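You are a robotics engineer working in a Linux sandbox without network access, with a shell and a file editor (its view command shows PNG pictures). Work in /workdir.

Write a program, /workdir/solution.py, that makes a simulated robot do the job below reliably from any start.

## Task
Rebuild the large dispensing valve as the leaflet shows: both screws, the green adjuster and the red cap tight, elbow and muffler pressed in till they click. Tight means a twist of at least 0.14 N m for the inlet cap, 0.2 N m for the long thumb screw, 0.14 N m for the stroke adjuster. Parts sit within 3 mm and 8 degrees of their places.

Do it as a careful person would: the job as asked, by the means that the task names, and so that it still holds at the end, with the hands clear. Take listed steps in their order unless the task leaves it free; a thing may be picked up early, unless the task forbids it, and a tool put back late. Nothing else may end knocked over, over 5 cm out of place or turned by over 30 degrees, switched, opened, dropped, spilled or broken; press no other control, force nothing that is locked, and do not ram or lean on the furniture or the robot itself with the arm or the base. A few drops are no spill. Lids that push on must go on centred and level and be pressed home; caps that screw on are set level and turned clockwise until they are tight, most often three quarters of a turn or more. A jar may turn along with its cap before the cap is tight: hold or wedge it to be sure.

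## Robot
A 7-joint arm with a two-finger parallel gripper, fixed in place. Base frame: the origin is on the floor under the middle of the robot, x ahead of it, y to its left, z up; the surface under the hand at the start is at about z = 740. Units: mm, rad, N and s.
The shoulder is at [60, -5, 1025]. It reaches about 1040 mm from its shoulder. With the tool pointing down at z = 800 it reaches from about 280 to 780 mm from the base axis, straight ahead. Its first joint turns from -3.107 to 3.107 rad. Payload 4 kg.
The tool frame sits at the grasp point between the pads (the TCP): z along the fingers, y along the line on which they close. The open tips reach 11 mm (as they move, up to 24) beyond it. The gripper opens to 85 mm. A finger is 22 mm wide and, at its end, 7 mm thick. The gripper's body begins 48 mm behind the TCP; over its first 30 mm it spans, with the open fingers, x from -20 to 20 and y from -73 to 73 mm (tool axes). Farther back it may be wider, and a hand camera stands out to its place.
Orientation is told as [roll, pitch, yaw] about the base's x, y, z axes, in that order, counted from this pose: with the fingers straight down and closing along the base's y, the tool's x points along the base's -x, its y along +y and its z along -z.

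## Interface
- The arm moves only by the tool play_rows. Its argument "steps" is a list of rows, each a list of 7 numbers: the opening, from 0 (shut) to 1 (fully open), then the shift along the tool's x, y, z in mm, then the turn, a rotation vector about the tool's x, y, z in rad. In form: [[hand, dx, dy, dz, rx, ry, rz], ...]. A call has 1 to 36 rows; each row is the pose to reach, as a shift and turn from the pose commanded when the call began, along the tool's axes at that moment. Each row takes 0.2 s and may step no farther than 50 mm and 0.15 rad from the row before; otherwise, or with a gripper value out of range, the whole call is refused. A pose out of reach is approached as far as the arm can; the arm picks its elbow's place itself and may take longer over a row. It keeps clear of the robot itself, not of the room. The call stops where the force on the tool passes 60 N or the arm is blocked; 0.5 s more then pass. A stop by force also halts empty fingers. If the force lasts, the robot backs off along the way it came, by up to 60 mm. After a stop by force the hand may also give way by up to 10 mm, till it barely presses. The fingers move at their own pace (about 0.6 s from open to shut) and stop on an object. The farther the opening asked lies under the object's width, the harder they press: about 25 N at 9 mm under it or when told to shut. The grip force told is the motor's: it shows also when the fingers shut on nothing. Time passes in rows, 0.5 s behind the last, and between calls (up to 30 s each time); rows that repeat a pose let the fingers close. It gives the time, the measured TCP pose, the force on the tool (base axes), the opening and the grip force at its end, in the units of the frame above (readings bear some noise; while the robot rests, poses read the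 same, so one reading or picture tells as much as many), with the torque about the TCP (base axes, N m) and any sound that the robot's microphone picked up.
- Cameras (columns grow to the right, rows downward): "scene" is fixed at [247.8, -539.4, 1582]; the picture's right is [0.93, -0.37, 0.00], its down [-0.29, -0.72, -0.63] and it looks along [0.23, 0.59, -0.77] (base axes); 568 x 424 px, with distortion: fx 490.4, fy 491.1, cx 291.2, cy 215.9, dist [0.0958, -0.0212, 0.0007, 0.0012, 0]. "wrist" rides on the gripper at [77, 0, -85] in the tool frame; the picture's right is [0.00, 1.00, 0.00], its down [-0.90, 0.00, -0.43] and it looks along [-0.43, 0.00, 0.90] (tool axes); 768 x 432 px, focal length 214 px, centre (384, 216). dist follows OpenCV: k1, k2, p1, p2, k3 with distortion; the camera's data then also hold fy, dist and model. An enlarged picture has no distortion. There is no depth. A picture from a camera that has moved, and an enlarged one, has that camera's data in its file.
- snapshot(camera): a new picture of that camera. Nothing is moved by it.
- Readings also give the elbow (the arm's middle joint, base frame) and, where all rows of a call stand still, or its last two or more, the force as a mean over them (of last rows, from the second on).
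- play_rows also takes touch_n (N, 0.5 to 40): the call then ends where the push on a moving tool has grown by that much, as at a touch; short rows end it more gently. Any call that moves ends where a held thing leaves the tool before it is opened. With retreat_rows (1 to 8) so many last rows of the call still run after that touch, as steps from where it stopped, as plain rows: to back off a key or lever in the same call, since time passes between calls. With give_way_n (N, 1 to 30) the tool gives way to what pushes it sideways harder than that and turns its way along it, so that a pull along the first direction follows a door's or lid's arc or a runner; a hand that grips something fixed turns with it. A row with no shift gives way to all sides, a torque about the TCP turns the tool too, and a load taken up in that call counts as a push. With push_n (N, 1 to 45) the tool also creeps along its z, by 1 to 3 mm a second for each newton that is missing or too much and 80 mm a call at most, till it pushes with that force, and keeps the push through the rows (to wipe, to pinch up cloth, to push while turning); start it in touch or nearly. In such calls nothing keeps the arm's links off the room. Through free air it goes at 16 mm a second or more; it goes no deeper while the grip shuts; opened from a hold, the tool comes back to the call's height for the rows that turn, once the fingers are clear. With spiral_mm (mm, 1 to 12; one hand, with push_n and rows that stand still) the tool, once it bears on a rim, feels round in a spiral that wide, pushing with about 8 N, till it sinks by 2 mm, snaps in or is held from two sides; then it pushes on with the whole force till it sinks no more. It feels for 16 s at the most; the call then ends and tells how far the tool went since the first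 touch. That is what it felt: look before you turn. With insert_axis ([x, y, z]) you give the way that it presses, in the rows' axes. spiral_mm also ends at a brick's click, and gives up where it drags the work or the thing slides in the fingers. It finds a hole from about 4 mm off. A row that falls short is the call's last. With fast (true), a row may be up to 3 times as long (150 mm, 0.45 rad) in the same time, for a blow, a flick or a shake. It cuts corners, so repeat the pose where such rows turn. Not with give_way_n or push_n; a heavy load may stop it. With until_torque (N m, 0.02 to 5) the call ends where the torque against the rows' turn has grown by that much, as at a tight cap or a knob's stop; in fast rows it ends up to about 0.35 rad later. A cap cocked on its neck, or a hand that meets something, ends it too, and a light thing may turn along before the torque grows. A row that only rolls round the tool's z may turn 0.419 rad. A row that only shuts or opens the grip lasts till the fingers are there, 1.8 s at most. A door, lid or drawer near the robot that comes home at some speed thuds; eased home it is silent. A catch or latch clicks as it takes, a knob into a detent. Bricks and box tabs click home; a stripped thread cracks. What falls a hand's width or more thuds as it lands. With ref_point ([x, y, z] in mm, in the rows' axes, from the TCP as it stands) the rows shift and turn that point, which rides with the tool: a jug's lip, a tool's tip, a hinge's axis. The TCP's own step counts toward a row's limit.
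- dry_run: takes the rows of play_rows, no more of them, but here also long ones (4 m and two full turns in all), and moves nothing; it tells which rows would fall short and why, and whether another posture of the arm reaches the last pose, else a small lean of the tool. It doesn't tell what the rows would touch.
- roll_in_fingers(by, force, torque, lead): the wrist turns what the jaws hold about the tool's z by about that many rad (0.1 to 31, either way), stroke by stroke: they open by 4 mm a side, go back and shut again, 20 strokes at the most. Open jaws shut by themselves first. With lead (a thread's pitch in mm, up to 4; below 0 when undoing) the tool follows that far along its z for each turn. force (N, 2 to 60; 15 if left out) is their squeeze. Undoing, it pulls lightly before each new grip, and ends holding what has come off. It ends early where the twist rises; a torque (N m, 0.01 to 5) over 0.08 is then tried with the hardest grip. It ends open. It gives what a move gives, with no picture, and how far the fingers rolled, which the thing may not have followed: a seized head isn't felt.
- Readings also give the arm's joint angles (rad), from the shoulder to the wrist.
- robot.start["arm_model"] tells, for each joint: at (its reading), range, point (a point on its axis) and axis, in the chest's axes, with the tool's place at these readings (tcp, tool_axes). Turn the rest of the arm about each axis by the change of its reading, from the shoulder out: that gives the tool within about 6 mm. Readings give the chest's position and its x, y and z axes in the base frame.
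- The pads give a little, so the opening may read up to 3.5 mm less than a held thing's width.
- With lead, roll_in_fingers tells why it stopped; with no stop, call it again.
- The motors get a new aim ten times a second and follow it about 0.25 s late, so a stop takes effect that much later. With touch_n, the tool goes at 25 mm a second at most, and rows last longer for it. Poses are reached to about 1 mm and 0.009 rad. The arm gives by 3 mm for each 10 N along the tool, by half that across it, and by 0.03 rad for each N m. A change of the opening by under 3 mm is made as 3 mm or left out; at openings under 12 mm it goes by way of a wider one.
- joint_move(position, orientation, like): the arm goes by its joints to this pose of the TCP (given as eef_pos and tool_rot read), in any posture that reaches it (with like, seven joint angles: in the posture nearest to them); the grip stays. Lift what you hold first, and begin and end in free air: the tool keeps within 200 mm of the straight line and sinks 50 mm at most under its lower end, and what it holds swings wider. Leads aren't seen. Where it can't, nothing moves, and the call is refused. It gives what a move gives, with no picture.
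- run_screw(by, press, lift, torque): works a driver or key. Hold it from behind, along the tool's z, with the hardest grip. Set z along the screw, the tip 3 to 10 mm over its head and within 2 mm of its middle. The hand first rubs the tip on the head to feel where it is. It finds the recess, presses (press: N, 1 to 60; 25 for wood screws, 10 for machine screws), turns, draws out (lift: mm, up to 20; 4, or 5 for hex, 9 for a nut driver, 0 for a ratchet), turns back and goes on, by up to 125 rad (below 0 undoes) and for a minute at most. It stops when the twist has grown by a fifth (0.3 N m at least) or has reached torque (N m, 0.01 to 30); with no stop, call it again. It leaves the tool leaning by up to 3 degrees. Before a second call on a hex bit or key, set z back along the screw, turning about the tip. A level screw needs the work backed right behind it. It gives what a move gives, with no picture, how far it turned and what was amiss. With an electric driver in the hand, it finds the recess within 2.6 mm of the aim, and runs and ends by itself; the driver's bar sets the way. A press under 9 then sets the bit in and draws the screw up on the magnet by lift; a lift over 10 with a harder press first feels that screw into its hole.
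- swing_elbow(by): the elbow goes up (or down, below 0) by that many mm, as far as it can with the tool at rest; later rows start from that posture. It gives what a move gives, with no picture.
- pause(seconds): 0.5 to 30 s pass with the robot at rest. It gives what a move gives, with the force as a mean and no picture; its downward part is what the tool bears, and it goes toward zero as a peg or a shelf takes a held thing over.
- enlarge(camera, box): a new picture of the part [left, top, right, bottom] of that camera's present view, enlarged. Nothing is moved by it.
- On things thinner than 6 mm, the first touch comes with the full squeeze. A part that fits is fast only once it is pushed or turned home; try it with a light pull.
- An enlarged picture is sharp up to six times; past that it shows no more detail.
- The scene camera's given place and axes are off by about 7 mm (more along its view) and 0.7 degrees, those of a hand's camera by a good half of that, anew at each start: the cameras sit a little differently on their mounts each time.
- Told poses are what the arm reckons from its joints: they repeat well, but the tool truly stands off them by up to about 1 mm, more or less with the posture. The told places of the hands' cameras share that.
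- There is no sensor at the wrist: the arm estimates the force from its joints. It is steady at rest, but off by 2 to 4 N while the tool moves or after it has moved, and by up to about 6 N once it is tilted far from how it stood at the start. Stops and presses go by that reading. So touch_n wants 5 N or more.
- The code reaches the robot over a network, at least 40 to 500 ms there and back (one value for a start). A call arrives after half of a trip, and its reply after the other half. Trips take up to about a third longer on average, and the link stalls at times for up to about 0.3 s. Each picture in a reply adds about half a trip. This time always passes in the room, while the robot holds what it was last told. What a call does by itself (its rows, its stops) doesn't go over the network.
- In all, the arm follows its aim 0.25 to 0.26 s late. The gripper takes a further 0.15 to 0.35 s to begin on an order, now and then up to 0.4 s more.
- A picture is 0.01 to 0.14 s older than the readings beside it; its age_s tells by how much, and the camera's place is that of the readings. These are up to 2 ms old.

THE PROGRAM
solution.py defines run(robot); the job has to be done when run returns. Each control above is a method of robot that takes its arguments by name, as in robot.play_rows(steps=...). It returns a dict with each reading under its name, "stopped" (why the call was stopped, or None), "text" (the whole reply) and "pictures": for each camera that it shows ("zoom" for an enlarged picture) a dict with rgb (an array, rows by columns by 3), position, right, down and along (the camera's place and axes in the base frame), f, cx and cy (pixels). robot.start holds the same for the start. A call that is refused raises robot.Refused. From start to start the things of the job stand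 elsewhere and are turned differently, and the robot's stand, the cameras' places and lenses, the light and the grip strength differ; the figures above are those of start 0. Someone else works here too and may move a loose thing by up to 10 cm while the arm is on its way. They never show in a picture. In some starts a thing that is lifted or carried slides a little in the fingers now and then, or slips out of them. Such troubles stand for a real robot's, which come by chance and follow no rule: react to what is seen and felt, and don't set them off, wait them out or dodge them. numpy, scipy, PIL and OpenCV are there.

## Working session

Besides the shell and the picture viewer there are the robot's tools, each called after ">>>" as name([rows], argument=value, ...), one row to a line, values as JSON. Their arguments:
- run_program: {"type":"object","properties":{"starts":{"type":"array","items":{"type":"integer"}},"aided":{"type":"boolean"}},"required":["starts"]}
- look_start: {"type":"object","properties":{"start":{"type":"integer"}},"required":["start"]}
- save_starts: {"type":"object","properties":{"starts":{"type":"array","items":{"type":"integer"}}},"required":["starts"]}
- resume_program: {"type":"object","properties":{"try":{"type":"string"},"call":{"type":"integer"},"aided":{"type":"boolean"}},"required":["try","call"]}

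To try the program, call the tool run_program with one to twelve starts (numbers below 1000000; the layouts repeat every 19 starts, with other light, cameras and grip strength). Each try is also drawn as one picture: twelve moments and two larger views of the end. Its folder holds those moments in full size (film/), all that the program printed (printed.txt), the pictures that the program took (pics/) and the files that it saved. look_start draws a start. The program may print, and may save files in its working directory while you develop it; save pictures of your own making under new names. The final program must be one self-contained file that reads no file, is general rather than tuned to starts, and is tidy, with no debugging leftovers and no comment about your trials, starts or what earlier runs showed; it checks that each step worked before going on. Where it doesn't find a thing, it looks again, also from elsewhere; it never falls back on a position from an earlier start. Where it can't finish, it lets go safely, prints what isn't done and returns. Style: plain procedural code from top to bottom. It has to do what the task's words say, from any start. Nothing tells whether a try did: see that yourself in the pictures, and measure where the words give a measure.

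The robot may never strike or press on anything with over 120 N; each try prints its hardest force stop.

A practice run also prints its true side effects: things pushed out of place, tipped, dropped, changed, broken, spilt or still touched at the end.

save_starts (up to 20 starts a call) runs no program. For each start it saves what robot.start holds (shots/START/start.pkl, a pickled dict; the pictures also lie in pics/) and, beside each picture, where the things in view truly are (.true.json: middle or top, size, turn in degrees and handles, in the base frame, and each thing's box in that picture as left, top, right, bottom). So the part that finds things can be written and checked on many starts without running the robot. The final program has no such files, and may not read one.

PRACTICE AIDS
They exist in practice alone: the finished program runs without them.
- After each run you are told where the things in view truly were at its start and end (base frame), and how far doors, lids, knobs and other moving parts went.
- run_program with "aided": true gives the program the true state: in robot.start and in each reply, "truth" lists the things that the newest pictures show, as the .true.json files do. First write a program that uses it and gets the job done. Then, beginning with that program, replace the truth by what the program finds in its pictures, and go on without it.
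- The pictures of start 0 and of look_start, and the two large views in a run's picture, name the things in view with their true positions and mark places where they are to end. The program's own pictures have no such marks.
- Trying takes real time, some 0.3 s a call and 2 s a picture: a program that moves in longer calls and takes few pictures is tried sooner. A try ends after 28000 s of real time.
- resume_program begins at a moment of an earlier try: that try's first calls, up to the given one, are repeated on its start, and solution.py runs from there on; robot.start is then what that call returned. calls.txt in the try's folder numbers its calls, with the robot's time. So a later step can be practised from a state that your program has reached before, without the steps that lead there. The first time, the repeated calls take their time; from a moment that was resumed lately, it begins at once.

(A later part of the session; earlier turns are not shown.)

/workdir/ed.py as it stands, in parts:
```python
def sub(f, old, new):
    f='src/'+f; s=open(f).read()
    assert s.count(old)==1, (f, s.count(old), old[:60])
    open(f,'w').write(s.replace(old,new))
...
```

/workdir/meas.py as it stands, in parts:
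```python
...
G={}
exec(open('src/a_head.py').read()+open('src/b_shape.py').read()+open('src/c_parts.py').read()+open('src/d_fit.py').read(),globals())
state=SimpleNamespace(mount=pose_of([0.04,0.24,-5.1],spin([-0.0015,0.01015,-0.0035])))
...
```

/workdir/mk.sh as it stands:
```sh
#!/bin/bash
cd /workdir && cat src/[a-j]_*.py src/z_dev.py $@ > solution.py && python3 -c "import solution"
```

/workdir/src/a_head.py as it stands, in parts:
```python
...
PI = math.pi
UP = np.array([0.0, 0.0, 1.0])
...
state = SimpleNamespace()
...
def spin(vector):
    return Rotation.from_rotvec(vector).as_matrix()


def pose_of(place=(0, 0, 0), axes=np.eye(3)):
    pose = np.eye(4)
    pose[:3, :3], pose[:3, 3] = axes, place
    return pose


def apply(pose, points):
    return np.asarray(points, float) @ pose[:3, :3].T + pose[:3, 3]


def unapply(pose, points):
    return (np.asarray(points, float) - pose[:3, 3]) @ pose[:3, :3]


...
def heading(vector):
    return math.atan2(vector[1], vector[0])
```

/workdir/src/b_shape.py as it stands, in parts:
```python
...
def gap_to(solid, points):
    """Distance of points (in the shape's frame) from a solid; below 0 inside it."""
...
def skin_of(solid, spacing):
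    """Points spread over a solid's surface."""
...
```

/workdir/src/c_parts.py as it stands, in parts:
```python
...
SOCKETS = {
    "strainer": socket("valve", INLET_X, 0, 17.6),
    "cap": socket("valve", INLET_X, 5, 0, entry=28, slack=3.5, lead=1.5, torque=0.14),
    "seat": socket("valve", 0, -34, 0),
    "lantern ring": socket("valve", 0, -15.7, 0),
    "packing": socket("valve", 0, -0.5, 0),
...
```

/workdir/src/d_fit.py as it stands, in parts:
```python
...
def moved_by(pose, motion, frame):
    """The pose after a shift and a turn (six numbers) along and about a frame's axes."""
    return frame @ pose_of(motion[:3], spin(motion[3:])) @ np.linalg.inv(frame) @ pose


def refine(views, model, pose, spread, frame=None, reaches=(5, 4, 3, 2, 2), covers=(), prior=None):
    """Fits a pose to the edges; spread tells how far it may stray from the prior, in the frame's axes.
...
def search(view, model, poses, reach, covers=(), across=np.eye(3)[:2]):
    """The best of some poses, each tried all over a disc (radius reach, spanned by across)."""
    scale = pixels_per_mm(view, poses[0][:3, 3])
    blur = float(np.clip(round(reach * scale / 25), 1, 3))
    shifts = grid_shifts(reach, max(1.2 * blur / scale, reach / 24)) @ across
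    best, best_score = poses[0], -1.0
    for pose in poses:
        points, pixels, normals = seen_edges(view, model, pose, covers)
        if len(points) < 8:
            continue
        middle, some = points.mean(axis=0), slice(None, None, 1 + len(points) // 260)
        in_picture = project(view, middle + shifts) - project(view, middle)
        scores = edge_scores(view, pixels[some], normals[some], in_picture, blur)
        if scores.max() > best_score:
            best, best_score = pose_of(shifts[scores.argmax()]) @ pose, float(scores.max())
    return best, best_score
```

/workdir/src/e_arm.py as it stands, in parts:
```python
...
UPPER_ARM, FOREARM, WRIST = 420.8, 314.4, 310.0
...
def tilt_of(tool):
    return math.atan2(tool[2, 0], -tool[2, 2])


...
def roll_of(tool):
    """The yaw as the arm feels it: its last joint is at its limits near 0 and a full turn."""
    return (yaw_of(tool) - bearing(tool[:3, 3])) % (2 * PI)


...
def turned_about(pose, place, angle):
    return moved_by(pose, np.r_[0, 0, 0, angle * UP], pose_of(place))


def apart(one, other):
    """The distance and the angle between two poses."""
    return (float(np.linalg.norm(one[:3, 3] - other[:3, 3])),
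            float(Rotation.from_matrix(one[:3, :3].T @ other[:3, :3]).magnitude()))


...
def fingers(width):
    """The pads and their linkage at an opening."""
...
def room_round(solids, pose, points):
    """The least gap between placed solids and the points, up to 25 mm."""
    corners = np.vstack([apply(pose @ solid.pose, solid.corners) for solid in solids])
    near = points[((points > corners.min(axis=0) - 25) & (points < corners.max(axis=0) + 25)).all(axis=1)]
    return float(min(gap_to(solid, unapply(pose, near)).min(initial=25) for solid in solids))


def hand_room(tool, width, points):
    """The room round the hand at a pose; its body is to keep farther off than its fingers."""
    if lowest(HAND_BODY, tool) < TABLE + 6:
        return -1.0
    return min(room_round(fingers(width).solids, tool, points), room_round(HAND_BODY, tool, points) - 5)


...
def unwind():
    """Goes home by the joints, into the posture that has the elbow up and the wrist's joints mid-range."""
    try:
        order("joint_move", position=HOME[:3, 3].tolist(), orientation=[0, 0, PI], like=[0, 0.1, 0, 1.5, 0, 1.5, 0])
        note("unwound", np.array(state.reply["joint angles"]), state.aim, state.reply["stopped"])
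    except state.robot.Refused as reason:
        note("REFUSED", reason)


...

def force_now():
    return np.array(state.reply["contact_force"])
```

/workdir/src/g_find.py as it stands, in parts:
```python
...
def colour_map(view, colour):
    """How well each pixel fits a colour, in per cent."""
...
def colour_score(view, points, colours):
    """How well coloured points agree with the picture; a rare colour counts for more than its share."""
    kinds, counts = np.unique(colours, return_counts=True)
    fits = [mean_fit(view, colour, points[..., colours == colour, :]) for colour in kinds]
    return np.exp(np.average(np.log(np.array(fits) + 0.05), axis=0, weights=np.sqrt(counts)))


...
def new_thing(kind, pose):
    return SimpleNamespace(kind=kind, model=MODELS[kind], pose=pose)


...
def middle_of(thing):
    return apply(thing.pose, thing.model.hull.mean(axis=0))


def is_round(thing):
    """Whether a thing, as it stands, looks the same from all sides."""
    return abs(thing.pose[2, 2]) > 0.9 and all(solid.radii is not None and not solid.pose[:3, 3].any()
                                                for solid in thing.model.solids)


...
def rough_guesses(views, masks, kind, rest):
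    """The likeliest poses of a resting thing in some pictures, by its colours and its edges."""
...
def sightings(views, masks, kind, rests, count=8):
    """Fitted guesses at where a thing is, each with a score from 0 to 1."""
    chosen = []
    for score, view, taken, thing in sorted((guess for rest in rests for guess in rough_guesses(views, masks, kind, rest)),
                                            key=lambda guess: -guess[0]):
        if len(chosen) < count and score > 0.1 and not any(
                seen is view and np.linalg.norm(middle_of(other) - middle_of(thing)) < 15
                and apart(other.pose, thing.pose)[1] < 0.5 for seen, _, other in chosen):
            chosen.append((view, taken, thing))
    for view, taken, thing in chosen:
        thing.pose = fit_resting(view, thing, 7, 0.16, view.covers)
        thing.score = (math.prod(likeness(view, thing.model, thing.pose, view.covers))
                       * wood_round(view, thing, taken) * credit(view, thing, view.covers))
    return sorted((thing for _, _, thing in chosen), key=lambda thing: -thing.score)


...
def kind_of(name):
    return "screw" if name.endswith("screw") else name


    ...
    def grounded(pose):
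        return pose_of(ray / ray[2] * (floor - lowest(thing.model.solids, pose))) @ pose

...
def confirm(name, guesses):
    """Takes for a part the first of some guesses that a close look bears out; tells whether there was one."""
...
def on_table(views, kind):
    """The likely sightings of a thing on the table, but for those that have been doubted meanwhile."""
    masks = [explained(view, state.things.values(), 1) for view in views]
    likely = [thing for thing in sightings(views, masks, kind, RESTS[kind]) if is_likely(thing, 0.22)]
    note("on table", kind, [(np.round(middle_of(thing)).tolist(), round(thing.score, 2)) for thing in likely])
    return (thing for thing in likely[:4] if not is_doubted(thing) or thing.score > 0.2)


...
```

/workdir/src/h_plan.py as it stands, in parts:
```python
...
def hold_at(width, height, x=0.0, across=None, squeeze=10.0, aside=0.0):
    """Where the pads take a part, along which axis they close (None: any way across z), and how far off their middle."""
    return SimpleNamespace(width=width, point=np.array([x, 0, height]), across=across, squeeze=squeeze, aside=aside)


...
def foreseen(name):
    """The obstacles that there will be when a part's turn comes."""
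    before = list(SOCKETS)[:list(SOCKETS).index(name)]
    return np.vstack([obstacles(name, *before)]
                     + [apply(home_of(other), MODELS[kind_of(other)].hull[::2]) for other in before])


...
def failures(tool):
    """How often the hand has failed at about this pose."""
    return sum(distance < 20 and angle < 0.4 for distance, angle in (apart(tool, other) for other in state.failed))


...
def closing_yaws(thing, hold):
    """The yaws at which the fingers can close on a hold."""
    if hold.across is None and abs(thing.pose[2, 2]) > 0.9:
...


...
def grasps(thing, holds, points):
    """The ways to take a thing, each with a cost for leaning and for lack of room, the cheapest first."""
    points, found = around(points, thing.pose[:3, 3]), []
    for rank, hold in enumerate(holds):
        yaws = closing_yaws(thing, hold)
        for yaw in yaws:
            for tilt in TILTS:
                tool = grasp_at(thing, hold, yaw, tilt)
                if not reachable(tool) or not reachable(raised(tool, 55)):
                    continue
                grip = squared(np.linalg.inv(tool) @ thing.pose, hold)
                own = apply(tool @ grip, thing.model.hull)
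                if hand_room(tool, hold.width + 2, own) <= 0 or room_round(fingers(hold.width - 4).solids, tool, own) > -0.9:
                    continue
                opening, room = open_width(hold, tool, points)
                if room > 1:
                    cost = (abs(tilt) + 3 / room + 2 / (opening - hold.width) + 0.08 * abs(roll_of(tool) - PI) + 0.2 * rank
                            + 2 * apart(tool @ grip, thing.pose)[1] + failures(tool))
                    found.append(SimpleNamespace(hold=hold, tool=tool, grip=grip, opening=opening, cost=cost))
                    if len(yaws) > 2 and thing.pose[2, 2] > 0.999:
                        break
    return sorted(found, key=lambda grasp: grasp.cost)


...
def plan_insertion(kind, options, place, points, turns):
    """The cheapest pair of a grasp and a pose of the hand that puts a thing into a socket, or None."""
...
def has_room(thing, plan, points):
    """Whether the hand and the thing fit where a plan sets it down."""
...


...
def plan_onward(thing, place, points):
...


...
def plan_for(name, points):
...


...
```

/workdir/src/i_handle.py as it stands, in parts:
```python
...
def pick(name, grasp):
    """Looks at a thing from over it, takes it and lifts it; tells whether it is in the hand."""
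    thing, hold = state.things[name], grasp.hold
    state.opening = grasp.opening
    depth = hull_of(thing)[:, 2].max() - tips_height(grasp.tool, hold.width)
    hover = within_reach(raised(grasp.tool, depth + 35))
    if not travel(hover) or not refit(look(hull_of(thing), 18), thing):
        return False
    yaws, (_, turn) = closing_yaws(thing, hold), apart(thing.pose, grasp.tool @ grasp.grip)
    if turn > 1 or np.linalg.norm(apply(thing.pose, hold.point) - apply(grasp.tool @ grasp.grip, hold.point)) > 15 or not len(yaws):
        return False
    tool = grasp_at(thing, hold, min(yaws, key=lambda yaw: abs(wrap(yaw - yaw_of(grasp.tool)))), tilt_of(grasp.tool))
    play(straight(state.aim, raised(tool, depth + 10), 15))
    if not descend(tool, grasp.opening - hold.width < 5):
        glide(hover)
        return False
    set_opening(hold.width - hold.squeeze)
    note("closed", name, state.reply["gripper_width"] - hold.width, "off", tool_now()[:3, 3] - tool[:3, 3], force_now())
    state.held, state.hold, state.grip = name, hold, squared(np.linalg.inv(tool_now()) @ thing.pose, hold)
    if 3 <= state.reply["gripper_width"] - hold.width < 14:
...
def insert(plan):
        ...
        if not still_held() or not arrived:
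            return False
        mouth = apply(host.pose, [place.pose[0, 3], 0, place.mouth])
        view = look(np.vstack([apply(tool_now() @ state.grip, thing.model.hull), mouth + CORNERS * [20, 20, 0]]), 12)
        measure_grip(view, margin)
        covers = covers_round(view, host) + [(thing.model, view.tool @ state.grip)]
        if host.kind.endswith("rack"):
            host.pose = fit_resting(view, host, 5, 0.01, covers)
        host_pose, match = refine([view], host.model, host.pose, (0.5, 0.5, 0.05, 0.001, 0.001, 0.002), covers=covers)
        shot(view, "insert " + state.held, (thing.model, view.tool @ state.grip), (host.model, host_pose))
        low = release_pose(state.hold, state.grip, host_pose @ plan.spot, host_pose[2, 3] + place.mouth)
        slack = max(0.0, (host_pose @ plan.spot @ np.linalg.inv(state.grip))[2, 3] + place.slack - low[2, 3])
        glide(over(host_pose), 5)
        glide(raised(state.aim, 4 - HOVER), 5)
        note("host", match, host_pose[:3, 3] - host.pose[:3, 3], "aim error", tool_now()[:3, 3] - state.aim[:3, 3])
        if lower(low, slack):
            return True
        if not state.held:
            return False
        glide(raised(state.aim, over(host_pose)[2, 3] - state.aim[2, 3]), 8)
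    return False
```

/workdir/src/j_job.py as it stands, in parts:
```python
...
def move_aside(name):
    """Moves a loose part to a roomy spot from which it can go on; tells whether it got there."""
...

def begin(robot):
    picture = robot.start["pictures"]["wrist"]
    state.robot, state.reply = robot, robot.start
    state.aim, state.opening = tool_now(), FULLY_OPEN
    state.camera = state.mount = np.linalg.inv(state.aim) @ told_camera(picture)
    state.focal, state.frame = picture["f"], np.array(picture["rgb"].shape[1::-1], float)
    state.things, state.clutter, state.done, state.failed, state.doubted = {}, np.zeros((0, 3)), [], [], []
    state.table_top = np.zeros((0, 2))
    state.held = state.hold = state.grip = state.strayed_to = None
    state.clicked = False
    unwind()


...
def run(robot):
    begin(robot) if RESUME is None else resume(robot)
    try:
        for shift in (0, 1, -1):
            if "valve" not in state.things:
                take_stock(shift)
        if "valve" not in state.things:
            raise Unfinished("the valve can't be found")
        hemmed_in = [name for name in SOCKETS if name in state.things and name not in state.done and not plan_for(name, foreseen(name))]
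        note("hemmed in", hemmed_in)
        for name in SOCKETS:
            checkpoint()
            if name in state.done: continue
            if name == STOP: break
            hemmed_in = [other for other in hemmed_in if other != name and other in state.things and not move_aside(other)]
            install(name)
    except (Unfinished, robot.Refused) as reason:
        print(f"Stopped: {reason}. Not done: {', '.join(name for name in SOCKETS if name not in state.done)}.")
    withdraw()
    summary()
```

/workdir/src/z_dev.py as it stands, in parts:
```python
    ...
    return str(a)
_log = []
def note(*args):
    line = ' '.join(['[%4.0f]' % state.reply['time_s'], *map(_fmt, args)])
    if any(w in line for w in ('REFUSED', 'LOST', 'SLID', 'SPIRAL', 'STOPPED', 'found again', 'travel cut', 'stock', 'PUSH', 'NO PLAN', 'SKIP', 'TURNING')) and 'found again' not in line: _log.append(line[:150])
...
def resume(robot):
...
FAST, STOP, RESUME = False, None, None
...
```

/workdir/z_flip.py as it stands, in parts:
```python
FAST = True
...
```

>>> run_program(starts=[236,237,238], aided=true)

```text
start 236: the program ran to its end; ended at 652 s after 256 calls; force stops 0; side effects: none; picture: runs/037_start236/film.png
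truly, at the start (base frame, mm): carbide seat middle [328.0, -18.0, 749.0], turned 13.0 degrees; lantern ring middle [430.0, 167.0, 747.0], turned 98.0 degrees; stem packing middle [330.0, -60.0, 746.0], turned 178.0 degrees; isolator plate middle [649.0, 72.0, 746.0], turned 141.0 degrees; air cylinder middle [494.0, -375.0, 767.0], turned -47.0 degrees; buffer ring middle [321.0, 196.0, 746.0], turned -161.0 degrees; closing spring middle [489.0, 159.0, 753.0], turned 121.0 degrees; spring cup middle [542.0, 220.0, 745.0], turned 71.0 degrees; cylinder cover middle [455.0, -230.0, 755.0], turned -99.0 degrees; inlet strainer middle [569.0, 315.0, 754.0], turned 159.0 degrees; needle piston middle [511.0, -114.0, 754.0], turned 90.0 degrees; inlet cap middle [399.0, 83.0, 755.0], turned 75.0 degrees; long thumb screw middle [618.0, -188.0, 803.0], turned -90.0 degrees; long thumb screw middle [618.0, -312.0, 803.0], turned -90.0 degrees; stroke adjuster middle [453.0, 272.0, 751.0], turned 84.0 degrees; air elbow middle [556.0, 98.0, 746.0], turned -97.0 degrees
truly, at the end (base frame, mm): carbide seat middle [328.0, -18.0, 749.0], turned 13.0 degrees; lantern ring middle [430.0, 167.0, 747.0], turned 98.0 degrees; stem packing middle [330.0, -60.0, 746.0], turned 178.0 degrees; isolator plate middle [649.0, 72.0, 746.0], turned 141.0 degrees; air cylinder middle [326.0, -177.0, 767.0], turned 146.0 degrees; buffer ring middle [321.0, 196.0, 746.0], turned -161.0 degrees; closing spring middle [489.0, 159.0, 753.0], turned 121.0 degrees; spring cup middle [542.0, 220.0, 745.0], turned 71.0 degrees; cylinder cover middle [476.0, -264.0, 755.0], turned 148.0 degrees; inlet strainer middle [569.0, 315.0, 754.0], turned 159.0 degrees; needle piston middle [511.0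, -114.0, 754.0], turned 90.0 degrees; inlet cap middle [399.0, 83.0, 755.0], turned 75.0 degrees; long thumb screw middle [618.0, -188.0, 803.0], turned -90.0 degrees; long thumb screw middle [618.0, -312.0, 803.0], turned -90.0 degrees; stroke adjuster middle [453.0, 272.0, 751.0], turned 84.0 degrees; air elbow middle [556.0, 98.0, 746.0], turned -97.0 degrees
[ 135] stock {} missing []
[ 191] SKIP flipped cylinder [([336.0, -189.0, 762.0], 90, 11.0)]
[ 206] SKIP found cylinder [-0.0, 1.0, 0.0]
[ 233] SKIP flipped cylinder [([337.0, -178.0, 766.0], 159, 45.0)]
[ 246] SKIP found cylinder [0.0, 0.36, -0.93]
[ 303] SKIP righted cylinder 57.50 [([345.0, -192.0, 767.0], 0, 147.0)]
[ 334] SKIP flipped cylinder [([752.0, -242.0, 782.0], 90, 115.0)]
[ 348] SKIP found cylinder [-1.0, 0.0, -0.0]
[ 377] SKIP righted cylinder 29.30 [([326.0, -177.0, 767.0], 0, 146.0)]
[ 430] SKIP flipped cover [([471.0, -263.0, 762.0], 90, 36.0)]
[ 442] SKIP found cover [-0.0, -1.0, 0.0]
[ 480] SKIP righted cover 37.90 [([472.0, -260.0, 755.0], 0, 103.0)]
[ 506] SKIP flipped cover [([457.0, -316.0, 762.0], 90, 167.0)]
[ 520] SKIP found cover [-0.0, -1.0, 0.0]
[ 520] SKIP no way cover 5
[ 560] SKIP righted cover 39.70 [([437.0, -303.0, 755.0], 0, -129.0)]
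[ 592] SKIP flipped cover [([471.0, -267.0, 817.0], 90, 103.0)]
[ 615] SKIP found cover [-1.0, -0.0, 0.0]
[ 647] SKIP righted cover 31.60 [([476.0, -264.0, 755.0], 0, 148.0)]

start 237: the program crashed; ended at 176 s after 59 calls; force stops 0; side effects: dv piston on the floor; picture: runs/037_start237/film.png
truly, at the start (base frame, mm): carbide seat middle [738.0, -35.0, 749.0], turned 67.0 degrees; lantern ring middle [470.0, -23.0, 747.0], turned 88.0 degrees; stem packing middle [543.0, 150.0, 746.0], turned -172.0 degrees; isolator plate middle [440.0, -376.0, 746.0], turned 143.0 degrees; air cylinder middle [575.0, -407.0, 767.0], turned -63.0 degrees; buffer ring middle [708.0, 34.0, 746.0], turned 53.0 degrees; closing spring middle [759.0, 29.0, 753.0], turned -174.0 degrees; spring cup middle [443.0, 246.0, 745.0], turned -60.0 degrees; cylinder cover middle [592.0, -172.0, 755.0], turned 154.0 degrees; inlet strainer middle [606.0, 190.0, 754.0], turned -6.0 degrees; needle piston middle [469.0, -225.0, 754.0], turned -5.0 degrees; inlet cap middle [596.0, 136.0, 755.0], turned -130.0 degrees; long thumb screw middle [718.0, -238.0, 803.0], turned -90.0 degrees; long thumb screw middle [718.0, -362.0, 803.0], turned -90.0 degrees; stroke adjuster middle [472.0, 309.0, 751.0], turned -170.0 degrees; air elbow middle [773.0, 110.0, 746.0], turned -100.0 degrees
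truly, at the end (base frame, mm): carbide seat middle [738.0, -35.0, 749.0], turned 67.0 degrees; lantern ring middle [470.0, -23.0, 747.0], turned 88.0 degrees; stem packing middle [543.0, 150.0, 746.0], turned -172.0 degrees; isolator plate middle [440.0, -376.0, 746.0], turned 143.0 degrees; air cylinder middle [463.0, -286.0, 762.0], turned -81.0 degrees; buffer ring middle [708.0, 34.0, 746.0], turned 53.0 degrees; closing spring middle [759.0, 29.0, 753.0], turned -174.0 degrees; spring cup middle [443.0, 246.0, 745.0], turned -60.0 degrees; cylinder cover middle [592.0, -172.0, 755.0], turned 154.0 degrees; inlet strainer middle [606.0, 190.0, 754.0], turned -6.0 degrees; needle piston middle [313.0, -192.0, 605.0], turned 174.0 degrees; inlet cap middle [596.0, 136.0, 755.0], turned -130.0 degrees; long thumb screw middle [718.0, -238.0, 803.0], turned -90.0 degrees; long thumb screw middle [718.0, -362.0, 803.0], turned -90.0 degrees; stroke adjuster middle [472.0, 309.0, 751.0], turned -170.0 degrees; air elbow middle [773.0, 110.0, 746.0], turned -100.0 degrees
Traceback (most recent call last):
  File "solution.py", line 2122, in run
    install(name)
    ~~~~~~~^^^^^^
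  File "solution.py", line 2293, in install
    _try(name, [(4, 1.45), (4, 1.3)])
    ~~~~^^^^^^^^^^^^^^^^^^^^^^^^^^^^^
  File "solution.py", line 2281, in _try
    if not _flip(name, k, angle): break
           ~~~~~^^^^^^^^^^^^^^^^
  File "solution.py", line 2277, in _flip
    look_for(name)
    ~~~~~~~~^^^^^^
  File "solution.py", line 1343, in look_for
    if confirm(name, [thing] * bool(stayed)) or look_round(name, place) or look_on_valve(name):
       ~~~~~~~^^^^^^^^^^^^^^^^^^^^^^^^^^^^^^
  File "solution.py", line 1262, in confirm
    if refit(look_closely(thing), thing):
             ~~~~~~~~~~~~^^^^^^^
  File "solution.py", line 1256, in look_closely
    return look_from(hull_of(thing), yaw, slant, 220, 25)
  File "solution.py", line 791, in look_from
    travel(tool)
    ~~~~~~^^^^^^
  File "solution.py", line 2193, in travel
    if not (STRESS and state.held and state.held not in _dropped and sys._getframe(1).f_code.co_name == 'insert'): return _travel(goal)
                                                                                                                          ~~~~~~~^^^^^^
  File "solution.py", line 719, in travel
    arrived = play(route(goal))
                   ~~~~~^^^^^^
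  File "solution.py", line 694, in route
    load = state.things[state.held].model.solids if state.held else None
           ~~~~~~~~~~~~^^^^^^^^^^^^
KeyError: 'cylinder'

start 238: the program ran to its end; ended at 703 s after 268 calls; force stops 0; side effects: none; picture: runs/037_start238/film.png
truly, at the start (base frame, mm): carbide seat middle [404.0, -22.0, 749.0], turned -5.0 degrees; lantern ring middle [716.0, 382.0, 747.0], turned -124.0 degrees; stem packing middle [464.0, 281.0, 746.0], turned 58.0 degrees; isolator plate middle [408.0, 66.0, 746.0], turned -136.0 degrees; air cylinder middle [353.0, -152.0, 767.0], turned -145.0 degrees; buffer ring middle [308.0, 10.0, 746.0], turned -57.0 degrees; closing spring middle [510.0, 181.0, 753.0], turned -94.0 degrees; spring cup middle [361.0, 283.0, 745.0], turned -156.0 degrees; cylinder cover middle [492.0, -247.0, 755.0], turned -123.0 degrees; inlet strainer middle [654.0, 51.0, 754.0], turned -45.0 degrees; needle piston middle [455.0, -87.0, 754.0], turned 3.0 degrees; inlet cap middle [481.0, 337.0, 755.0], turned 170.0 degrees; long thumb screw middle [618.0, -138.0, 803.0], turned -90.0 degrees; long thumb screw middle [618.0, -262.0, 803.0], turned -90.0 degrees; stroke adjuster middle [653.0, 108.0, 751.0], turned -143.0 degrees; air elbow middle [554.0, 356.0, 746.0], turned -133.0 degrees
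truly, at the end (base frame, mm): carbide seat middle [404.0, -22.0, 749.0], turned -5.0 degrees; lantern ring middle [716.0, 382.0, 747.0], turned -124.0 degrees; stem packing middle [464.0, 281.0, 746.0], turned 58.0 degrees; isolator plate middle [408.0, 66.0, 746.0], turned -136.0 degrees; air cylinder middle [344.0, 383.0, 767.0], turned 53.0 degrees; buffer ring middle [308.0, 10.0, 746.0], turned -57.0 degrees; closing spring middle [510.0, 181.0, 753.0], turned -94.0 degrees; spring cup middle [361.0, 283.0, 745.0], turned -156.0 degrees; cylinder cover middle [468.0, -243.0, 755.0], turned -31.0 degrees; inlet strainer middle [654.0, 51.0, 754.0], turned -45.0 degrees; needle piston middle [455.0, -87.0, 754.0], turned 3.0 degrees; inlet cap middle [481.0, 337.0, 755.0], turned 170.0 degrees; long thumb screw middle [618.0, -138.0, 803.0], turned -90.0 degrees; long thumb screw middle [618.0, -262.0, 803.0], turned -90.0 degrees; stroke adjuster middle [653.0, 108.0, 751.0], turned -143.0 degrees; air elbow middle [554.0, 356.0, 746.0], turned -133.0 degrees
[ 138] stock {'strainer': 0.27} missing []
[ 201] SKIP flipped cylinder [([338.0, 368.0, 762.0], 90, 53.0)]
[ 217] SKIP found cylinder [0.0, 1.0, 0.0]
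[ 253] SKIP flipped cylinder [([334.0, 368.0, 766.0], 159, 144.0)]
[ 264] SKIP found cylinder [-0.0, 0.36, -0.93]
[ 315] SKIP righted cylinder 51.00 [([320.0, 369.0, 767.0], 0, -172.0)]
[ 360] SKIP flipped cylinder [([338.0, 367.0, 782.0], 90, -59.0)]
[ 374] SKIP found cylinder [-1.0, 0.0, 0.0]
[ 420] SKIP righted cylinder 46.60 [([344.0, 383.0, 767.0], 0, 53.0)]
[ 479] SKIP flipped cover [([472.0, -241.0, 762.0], 90, 172.0)]
[ 493] SKIP found cover [0.0, -1.0, 0.0]
[ 508] STOPPED on the way down stopped in row 10: the force on the tool changed by as much as was asked; the commanded pose now lies on the row's line
[ 528] SKIP righted cover 34.90 [([468.0, -242.0, 755.0], 0, -143.0)]
[ 560] SKIP flipped cover [([473.0, -241.0, 762.0], 90, 172.0)]
[ 574] SKIP found cover [0.0, -1.0, 0.0]
[ 574] SKIP no way cover 5
[ 612] SKIP righted cover 38.40 [([468.0, -241.0, 755.0], 0, -143.0)]
[ 644] SKIP flipped cover [([475.0, -239.0, 817.0], 90, -121.0)]
[ 658] SKIP found cover [-1.0, 0.0, -0.0]
[ 698] SKIP righted cover 40.20 [([468.0, -243.0, 755.0], 0, -31.0)]
```

```bash
cd /workdir && tail -22 runs/037_start237/log.txt | cut -c1-420; tail -12 runs/037_start237/calls.txt | cut -c1-200
```

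```text
[ 129] checkpoint 0
[ 129] checkpoint 0
[ 129] checkpoint 0
[ 129] checkpoint 0
[ 162] refit cylinder [0.85, 0.61] moved [-0.65, 0.18, 0.0] up 1.00
[ 162]    truth cylinder [1.05, -0.9, -0.0] tilt 0 yaw -63.00
[ 172] closed cylinder -0.10 off [-0.12, -0.58, 0.55] [-1.0, -0.6, 1.0]
[ 174] lifted [-0.7, -0.6, -3.5]
[ 176] travel cut stopped in row 7: the held thing left the tool; the commanded pose is now the measured one (360.70212193756635, 1.0857349247960848) [-0.67, 0.74, -0.3, 1.4, 0.01, 0.91, 1.09] <[440.99, 101.69, 808.62] [2.2399, 1.2865, -0.947]> time_s: 176.1
eef_pos: [591.8, -219.7, 872.4]
tool_rot: [0.004, 0.216, -2.501]
contact_force: [0.5, 0.3, 1.0]
ft_torque: [-0.02, 0.04, -0.03]
gripper_width: 74.5
finger_force: 0.0
joint angles: [-0.667, 0.744, -0.298, 1.403, 0.012, 0.913, 1.086]
elbow: [279.9, -179.8, 1336.0]
joints allow a turn about the tool's z of: [4.887, -2.618]
chest position: [0.1, 0.2, 1024.9]
chest axes: [[1.0, 0.0001, 0.0], [-0.0001, 1.0, 0.0], [0.0, 0.0, 1.0]]
heard: thud
stopped in row 7: the held thing left the tool; the commanded pose is now the measured one
48 94.0 s play_rows
49 94.3 s enlarge
50 128.6 s play_rows
51 128.9 s enlarge
52 162.3 s play_rows
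53 162.7 s enlarge
54 164.8 s play_rows
55 169.6 s play_rows
56 170.8 s play_rows
57 172.2 s play_rows
58 173.5 s play_rows
59 176.1 s play_rows
```

View /workdir/runs/037_start237/film.png

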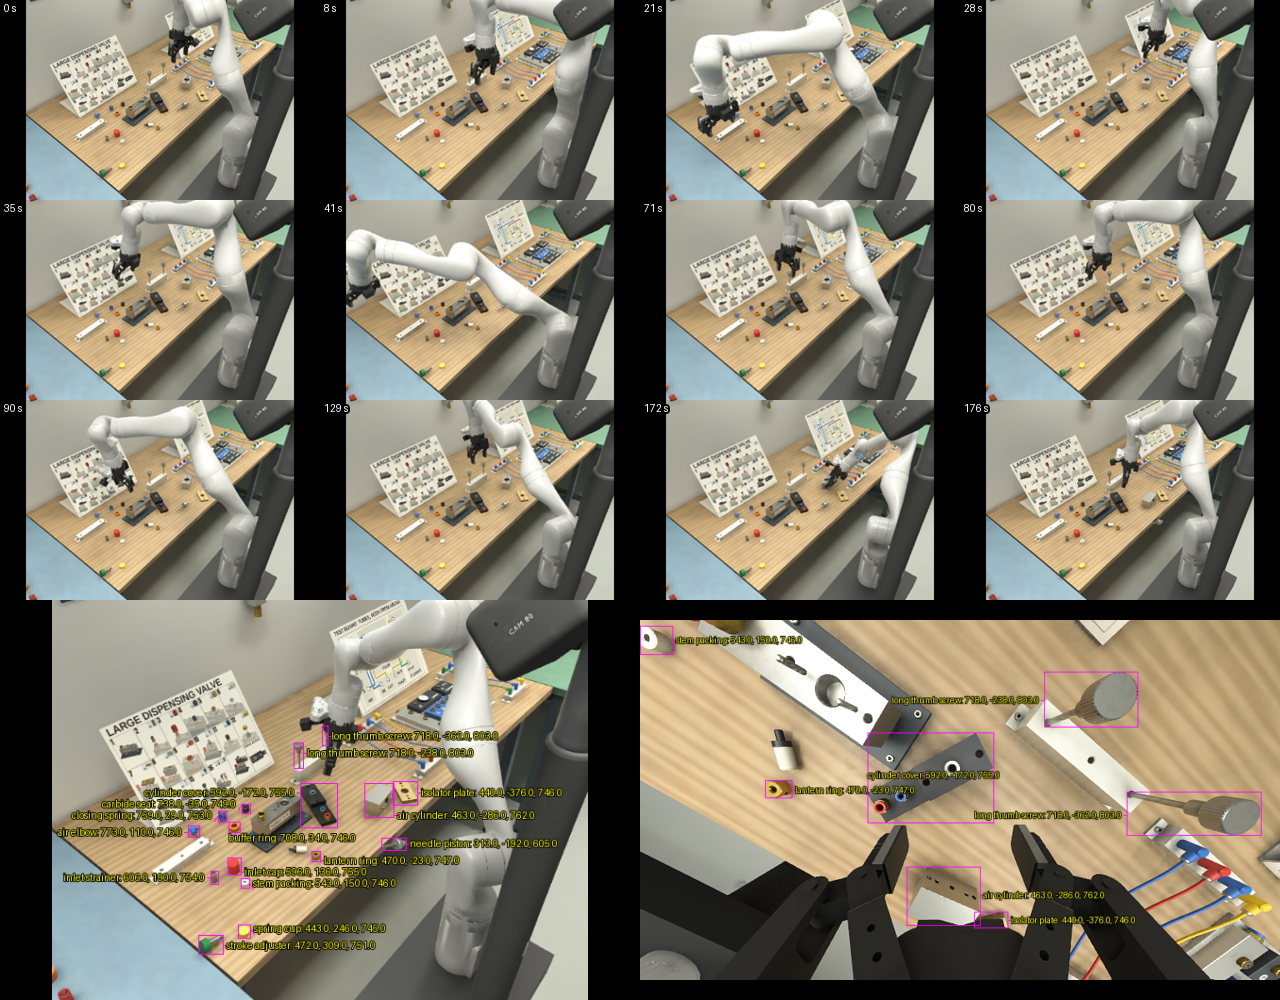

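```bash
cd /workdir && cp -r src src_bak8 && cat > strip.py <<'E'
import re, glob, sys
text = ''.join(open(f).read() for f in sorted(glob.glob('src/[a-j]_*.py')))
out = []
drop = re.compile(r'^\s*((if .*|for .*): )?(note|shot|dump|true_note|checkpoint|summary)\(|^\s*change = lambda|^\s*truth=reply|^\s*if FAST |^\s*if name in state.done: continue|^\s*if name == STOP|# dev$')
for line in text.split('\n'):
    if drop.search(line): continue
    line = line.replace('begin(robot) if RESUME is None else resume(robot)', 'begin(robot)')
    out.append(line)
text = '\n'.join(out)
text = re.sub(r'\n{4,}', '\n\n\n', text).rstrip('\n') + '\n'
text = re.sub(r'(?<!\n)\n\n(# -----)', r'\n\n\n\1', text)
open(sys.argv[1] if len(sys.argv) > 1 else 'final.py', 'w').write(text)
E
python3 strip.py; wc final.py; awk 'length>120' final.py | wc -l; awk 'length>120 {print NR": "length": "$0}' final.py; python3 -m pyflakes final.py 2>&1 | head; python3 -m pycodestyle --version
```

```text
  2072  12785 103636 final.py
32
562: 121:     forearm = spin(across * math.acos((FOREARM ** 2 + span ** 2 - UPPER_ARM ** 2) / (2 * FOREARM * span))) @ wrist / span
599: 125:     bars = [(11, 7.5, (half + 3.75, tip), (half + 3.75, tip - 37.5)), (13.5, 9, (half + 5, tip - 19), (half + 28, tip - 52)),
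811: 129:     for quarters, slant, distance in ((1, 0.6, 300), (1, 0.1, 180), (2, 0.1, 330), (2, 0.55, 210), (3, 0.6, 300), (3, 0.1, 180)):
814: 123:         pose = search(view, valve.model, [pose_of(depth * ray) @ rough for depth in range(-15, 16, 3)], 18, view.covers)[0]
899: 123:             view.maps[colour] = np.maximum(view.maps[colour], colour_map(view, "bleached wood") * (view.rgb[..., 0] > 245))
1042: 124:     pose = search(view, thing.model, [turned_about(thing.pose, middle_of(thing), turn) for turn in turns], reach, covers)[0]
1062: 123:     for score, view, taken, thing in sorted((guess for rest in rests for guess in rough_guesses(views, masks, kind, rest)),
1100: 122:     """Gives each wanted name (with its kind's ways to rest) the best likely sighting that no better one lays claim to."""
1197: 131:     pose = search(view, thing.model, [grounded(moved_by(thing.pose, np.r_[0, 0, 0, lean], frame)) for lean in leans], 8, covers)[0]
1212: 122:         return SimpleNamespace(pose=pose, score=edges * math.sqrt(colours) * weight * (0.9 if pose[2, 2] < -0.9 else 1.0))
1261: 123:     return np.min([gap_to(solid, unapply(thing.pose, points)) for thing in things for solid in thing.model.solids], axis=0)
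1266: 125:     tops = [apply(thing.pose, skin_of(solid, 2.5)) for thing in built for solid in thing.model.solids if solid.radii is None]
1273: 125:                               * colour_score(view, places + marks.points @ turn.T, marks.colours) for view in views], axis=0)
1274: 121:             found += [(scores[k], new_thing(kind, pose_of(places[k, 0], turn) @ rest)) for k in np.argsort(-scores)[:40]]
1291: 126:             thing.pose = refine(views, thing.model, thing.pose, spread, pose_of(middle_of(thing)), (7, 5, 4, 3, 2), covers)[0]
1318: 121:     """Finds a part again: where it last rested, round there or where it strayed to, on the valve, all over the table."""
1327: 132:         if confirm(name, [state.things.pop(name)] if name in state.things else []) or confirm(name, on_table(tiles, kind_of(name))):
1338: 121:     """Where the pads take a part, along which axis they close (None: any way across z), and how far off their middle."""
1348: 139:     "cylinder": [hold_at(44, 30, x, Y) for x in (0, -26, 26)] + [hold_at(44, 42, across=Y)] + [hold_at(84, z, across=X) for z in (23, 38)],
1349: 140:     "cover": [hold_at(44, 12, x, Y) for x in (-18, 15, 30)] + [hold_at(44, 8, -55, Y), hold_at(26, 13, -25, UP), hold_at(84, 25, across=X)],
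1390: 129:     """The tool's pose that takes a thing at a hold, nearer to the pads' lowest corner where the floor under it is in the way."""
1435: 125:                 if hand_room(tool, hold.width + 2, own) <= 0 or room_round(fingers(hold.width - 4).solids, tool, own) > -0.9:
1439: 123:                     cost = (abs(tilt) + 3 / room + 2 / (opening - hold.width) + 0.08 * abs(roll_of(tool) - PI) + 0.2 * rank
1481: 121:         plans = [plan_insertion("elbow", options, stand, points, None) for stand in stands if stand.host in state.things]
1525: 123:                     plans.append(SimpleNamespace(grasp=grasp, low=there @ tool, release=there @ release, goal=there @ rest,
1557: 125:         if len(tried) < 40 and not any(plan.rank == other.rank and (is_round(thing) or apart(plan.goal, other.goal)[1] < 0.7)
1595: 124:     for tilt, yaw, aside, height in itertools.product((0, 0.35, -0.35, 0.65, -0.65), heading(shift) + np.arange(4) * PI / 2,
1645: 127:         return min(room_round(thing.model.solids, pose_of(shift + rise * UP) @ thing.pose, state.clutter) for rise in (15, 30))
1666: 132:     if turn > 1 or np.linalg.norm(apply(thing.pose, hold.point) - apply(grasp.tool @ grasp.grip, hold.point)) > 15 or not len(yaws):
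1719: 121:     """Fits the held thing to a picture, as it was taken or, where that fits better by a margin, swung in the fingers."""
2066: 136:         hemmed_in = [name for name in SOCKETS if name in state.things and name not in state.done and not plan_for(name, foreseen(name))]
2068: 123:             hemmed_in = [other for other in hemmed_in if other != name and other in state.things and not move_aside(other)]
python3.13: No module named pyflakes
python3.13: No module named pycodestyle
```

```bash
cd /workdir && cat > e1.py <<'E'
from ed import *
sub('e_arm.py','''    forearm = spin(across * math.acos((FOREARM ** 2 + span ** 2 - UPPER_ARM ** 2) / (2 * FOREARM * span))) @ wrist / span
''','''    droop = math.acos((FOREARM ** 2 + span ** 2 - UPPER_ARM ** 2) / (2 * FOREARM * span))
    forearm = spin(droop * across) @ wrist / span
''')
sub('e_arm.py','''    bars = [(11, 7.5, (half + 3.75, tip), (half + 3.75, tip - 37.5)), (13.5, 9, (half + 5, tip - 19), (half + 28, tip - 52)),
            (20, 12, (half + 7.5, tip - 40), (13, -77)), (13.5, 14, (half + 24, tip - 48), knuckle)]
''','''    bars = [(11, 7.5, (half + 3.75, tip), (half + 3.75, tip - 37.5)),
            (13.5, 9, (half + 5, tip - 19), (half + 28, tip - 52)),
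            (20, 12, (half + 7.5, tip - 40), (13, -77)),
            (13.5, 14, (half + 24, tip - 48), knuckle)]
''')
sub('e_arm.py','''    except state.robot.Refused as reason:
        note("REFUSED", reason)
''','''    except state.robot.Refused as reason:
        print(f"The arm keeps its posture: {reason}")
''')
sub('e_arm.py','''

def force_now():
    return np.array(state.reply["contact_force"])
''','')
sub('z_dev.py','''_log = []
''','''_log = []
def force_now(): return np.array(state.reply["contact_force"])
''')
sub('f_look.py','''    for quarters, slant, distance in ((1, 0.6, 300), (1, 0.1, 180), (2, 0.1, 330), (2, 0.55, 210), (3, 0.6, 300), (3, 0.1, 180)):
''','''    for quarters, slant, distance in ((1, 0.6, 300), (1, 0.1, 180), (2, 0.1, 330), (2, 0.55, 210),
                                      (3, 0.6, 300), (3, 0.1, 180)):
''')
sub('f_look.py','''        pose = search(view, valve.model, [pose_of(depth * ray) @ rough for depth in range(-15, 16, 3)], 18, view.covers)[0]
''','''        poses = [pose_of(depth * ray) @ rough for depth in range(-15, 16, 3)]
        pose = search(view, valve.model, poses, 18, view.covers)
''')
sub('g_find.py','''            view.maps[colour] = np.maximum(view.maps[colour], colour_map(view, "bleached wood") * (view.rgb[..., 0] > 245))
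''','''            bleached = colour_map(view, "bleached wood") * (view.rgb[..., 0] > 245)
            view.maps[colour] = np.maximum(view.maps[colour], bleached)
''')
sub('g_find.py','''    pose = search(view, thing.model, [turned_about(thing.pose, middle_of(thing), turn) for turn in turns], reach, covers)[0]
''','''    poses = [turned_about(thing.pose, middle_of(thing), turn) for turn in turns]
    pose = search(view, thing.model, poses, reach, covers)
''')
sub('g_find.py','''    chosen = []
    for score, view, taken, thing in sorted((guess for rest in rests for guess in rough_guesses(views, masks, kind, rest)),
                                            key=lambda guess: -guess[0]):
''','''    guesses, chosen = [guess for rest in rests for guess in rough_guesses(views, masks, kind, rest)], []
    for score, view, taken, thing in sorted(guesses, key=lambda guess: -guess[0]):
''')
sub('g_find.py','''Gives each wanted name (with its kind's ways to rest) the best likely sighting that no better one lays claim to.''',
 '''Gives each wanted name (with its ways to rest) the best likely sighting that no better one lays claim to.''')
sub('g_find.py','''    pose = search(view, thing.model, [grounded(moved_by(thing.pose, np.r_[0, 0, 0, lean], frame)) for lean in leans], 8, covers)[0]
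''','''    poses = [grounded(moved_by(thing.pose, np.r_[0, 0, 0, lean], frame)) for lean in leans]
    pose = search(view, thing.model, poses, 8, covers)
''')
sub('g_find.py','''        return SimpleNamespace(pose=pose, score=edges * math.sqrt(colours) * weight * (0.9 if pose[2, 2] < -0.9 else 1.0))
''','''        weight *= 0.9 if pose[2, 2] < -0.9 else 1.0
        return SimpleNamespace(pose=pose, score=edges * math.sqrt(colours) * weight)
''')
sub('g_find.py','''    return np.min([gap_to(solid, unapply(thing.pose, points)) for thing in things for solid in thing.model.solids], axis=0)
''','''    gaps = [gap_to(solid, unapply(thing.pose, points)) for thing in things for solid in thing.model.solids]
    return np.min(gaps, axis=0)
''')
sub('g_find.py','''    tops = [apply(thing.pose, skin_of(solid, 2.5)) for thing in built for solid in thing.model.solids if solid.radii is None]
''','''    tops = [apply(thing.pose, skin_of(solid, 2.5))
            for thing in built for solid in thing.model.solids if solid.radii is None]
''')
sub('g_find.py','''                              * colour_score(view, places + marks.points @ turn.T, marks.colours) for view in views], axis=0)
            found += [(scores[k], new_thing(kind, pose_of(places[k, 0], turn) @ rest)) for k in np.argsort(-scores)[:40]]
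''','''                              * colour_score(view, places + marks.points @ turn.T, marks.colours)
                              for view in views], axis=0)
            found += [(scores[k], new_thing(kind, pose_of(places[k, 0], turn) @ rest))
                      for k in np.argsort(-scores)[:40]]
''')
sub('g_find.py','''            thing.pose = refine(views, thing.model, thing.pose, spread, pose_of(middle_of(thing)), (7, 5, 4, 3, 2), covers)[0]
''','''            frame = pose_of(middle_of(thing))
            thing.pose = refine(views, thing.model, thing.pose, spread, frame, (7, 5, 4, 3, 2), covers)[0]
''')
sub('g_find.py','''Finds a part again: where it last rested, round there or where it strayed to, on the valve, all over the table.''',
 '''Finds a part again: where it last rested, round where it strayed to, on the valve or all over the table.''')
sub('g_find.py','''        if confirm(name, [state.things.pop(name)] if name in state.things else []) or confirm(name, on_table(tiles, kind_of(name))):
''','''        guesses = [state.things.pop(name)] if name in state.things else []
        if confirm(name, guesses) or confirm(name, on_table(tiles, kind_of(name))):
''')
sub('h_plan.py','''Where the pads take a part, along which axis they close (None: any way across z), and how far off their middle.''',
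 '''Where the pads take a part, along which axis they close (None: any across z), and how far off their middle.''')
sub('h_plan.py','''    "cylinder": [hold_at(44, 30, x, Y) for x in (0, -26, 26)] + [hold_at(44, 42, across=Y)] + [hold_at(84, z, across=X) for z in (23, 38)],
    "cover": [hold_at(44, 12, x, Y) for x in (-18, 15, 30)] + [hold_at(44, 8, -55, Y), hold_at(26, 13, -25, UP), hold_at(84, 25, across=X)],
''','''    "cylinder": [*(hold_at(44, 30, x, Y) for x in (0, -26, 26)), hold_at(44, 42, across=Y),
                 hold_at(84, 23, across=X), hold_at(84, 38, across=X)],
    "cover": [*(hold_at(44, 12, x, Y) for x in (-18, 15, 30)), hold_at(44, 8, -55, Y),
              hold_at(26, 13, -25, UP), hold_at(84, 25, across=X)],
''')
sub('h_plan.py','''The tool's pose that takes a thing at a hold, nearer to the pads' lowest corner where the floor under it is in the way.''',
 '''The tool's pose that takes a thing at a hold; nearer to the pads' lowest corner if its floor is in the way.''')
sub('h_plan.py','''                own = apply(tool @ grip, thing.model.hull)
                if hand_room(tool, hold.width + 2, own) <= 0 or room_round(fingers(hold.width - 4).solids, tool, own) > -0.9:
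                    continue
''','''                own = apply(tool @ grip, thing.model.hull)
                pinches = room_round(fingers(hold.width - 4).solids, tool, own) <= -0.9
                if not pinches or hand_room(tool, hold.width + 2, own) <= 0:
                    continue
''')
sub('h_plan.py','''                    cost = (abs(tilt) + 3 / room + 2 / (opening - hold.width) + 0.08 * abs(roll_of(tool) - PI) + 0.2 * rank
                            + 2 * apart(tool @ grip, thing.pose)[1] + failures(tool))
''','''                    cost = (abs(tilt) + 3 / room + 2 / (opening - hold.width) + 0.08 * abs(roll_of(tool) - PI)
                            + 0.2 * rank + 2 * apart(tool @ grip, thing.pose)[1] + failures(tool))
''')
sub('h_plan.py','''        plans = [plan_insertion("elbow", options, stand, points, None) for stand in stands if stand.host in state.things]
''','''        plans = [plan_insertion("elbow", options, stand, points, None)
                 for stand in stands if stand.host in state.things]
''')
sub('h_plan.py','''                    plans.append(SimpleNamespace(grasp=grasp, low=there @ tool, release=there @ release, goal=there @ rest,
                                                 place=None, rank=rank,
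                                                 cost=grasp.cost + abs(tilt_of(tool)) + 0.1 * (abs(roll - PI) + rank)))
''','''                    cost = grasp.cost + abs(tilt_of(tool)) + 0.1 * (abs(roll - PI) + rank)
                    plans.append(SimpleNamespace(grasp=grasp, low=there @ tool, release=there @ release,
                                                 goal=there @ rest, place=None, rank=rank, cost=cost))
''')
sub('h_plan.py','''        if len(tried) < 40 and not any(plan.rank == other.rank and (is_round(thing) or apart(plan.goal, other.goal)[1] < 0.7)
                                       for other in tried) and has_room(thing, plan, points):
            tried.append(plan)
            if plan_onward(new_thing(thing.kind, plan.goal), SOCKETS[name], later):
                return plan
    return None
''','''        repeats = any(plan.rank == other.rank and (is_round(thing) or apart(plan.goal, other.goal)[1] < 0.7)
                      for other in tried)
        if not repeats and has_room(thing, plan, points):
            if plan_onward(new_thing(thing.kind, plan.goal), SOCKETS[name], later):
                return plan
            tried.append(plan)
        if len(tried) == 40:
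            break
    return None
''')
sub('h_plan.py','''    for tilt, yaw, aside, height in itertools.product((0, 0.35, -0.35, 0.65, -0.65), heading(shift) + np.arange(4) * PI / 2,
                                                      (0, 8, -8), (floor + 3, max(floor + 8.5, top - 6))):
''','''    yaws, heights = heading(shift) + np.arange(4) * PI / 2, (floor + 3, max(floor + 8.5, top - 6))
    for tilt, yaw, aside, height in itertools.product((0, 0.35, -0.35, 0.65, -0.65), yaws, (0, 8, -8), heights):
''')
sub('i_handle.py','''        return min(room_round(thing.model.solids, pose_of(shift + rise * UP) @ thing.pose, state.clutter) for rise in (15, 30))
''','''        return min(room_round(thing.model.solids, pose_of(shift + rise * UP) @ thing.pose, state.clutter)
                   for rise in (15, 30))
''')
sub('i_handle.py','''    yaws, (_, turn) = closing_yaws(thing, hold), apart(thing.pose, grasp.tool @ grasp.grip)
    if turn > 1 or np.linalg.norm(apply(thing.pose, hold.point) - apply(grasp.tool @ grasp.grip, hold.point)) > 15 or not len(yaws):
        return False
''','''    yaws, planned = closing_yaws(thing, hold), grasp.tool @ grasp.grip
    moved = np.linalg.norm(apply(thing.pose, hold.point) - apply(planned, hold.point))
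    if moved > 15 or apart(thing.pose, planned)[1] > 1 or not len(yaws):
        return False
''')
sub('i_handle.py','''Fits the held thing to a picture, as it was taken or, where that fits better by a margin, swung in the fingers.''',
 '''Fits the held thing to a picture, as it was taken or, if that fits better by a margin, swung in the fingers.''')
sub('i_handle.py','''        host_pose, match = refine([view], host.model, host.pose, (0.5, 0.5, 0.05, 0.001, 0.001, 0.002), covers=covers)
''','''        host_pose = refine([view], host.model, host.pose, (0.5, 0.5, 0.05, 0.001, 0.001, 0.002), covers=covers)[0]
''')
sub('i_handle.py','''note("host", match, ''','''note("host", ''')
sub('j_job.py','''        hemmed_in = [name for name in SOCKETS if name in state.things and name not in state.done and not plan_for(name, foreseen(name))]
''','''        hemmed_in = [name for name in SOCKETS if name in state.things and not plan_for(name, foreseen(name))]
''')
sub('j_job.py','''            hemmed_in = [other for other in hemmed_in if other != name and other in state.things and not move_aside(other)]
''','''            hemmed_in = [other for other in hemmed_in
                         if other != name and other in state.things and not move_aside(other)]
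''')
sub('d_fit.py','''    return best, best_score
''','''    return best
''')
E
PYTHONPATH=. python3 e1.py; sed -i -E 's/^(\s*pose = search\(.*\))\[0\]$/\1/' src/*.py; grep -n "search(" src/*.py | cut -c1-170; grep -n "prior" src/*.py | cut -c1-150
```

```text
src/d_fit.py:156:def search(view, model, poses, reach, covers=(), across=np.eye(3)[:2]):
src/f_look.py:77:        pose = search(view, valve.model, poses, 18, view.covers)
src/g_find.py:192:    pose = search(view, thing.model, poses, reach, covers)
src/g_find.py:351:    pose = search(view, thing.model, poses, 8, covers)
src/i_handle.py:102:    pose = search(view, model, poses, 7, view.covers, np.array([across, 0.12 * closing]))
src/j_job.py:18:        pose = search(view, thing.model, [raised(expected, rise) for rise in np.arange(-2, 13, 2)], 0.7, covers)
src/j_job.py:35:    pose = search(view, thing.model, poses, 2, covers)
src/j_job.py:82:    told = re.search(r"([0-9.]+) N m", reason)
src/d_fit.py:126:def refine(views, model, pose, spread, frame=None, reaches=(5, 4, 3, 2, 2), covers=(), prior=None):
src/d_fit.py:127:    """Fits a pose to the edges; spread tells how far it may stray from the prior, in the frame's axes.
src/d_fit.py:132:    prior = pose if prior is None else prior
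src/d_fit.py:135:        stray = np.linalg.inv(frame) @ pose @ np.linalg.inv(prior) @ frame
```

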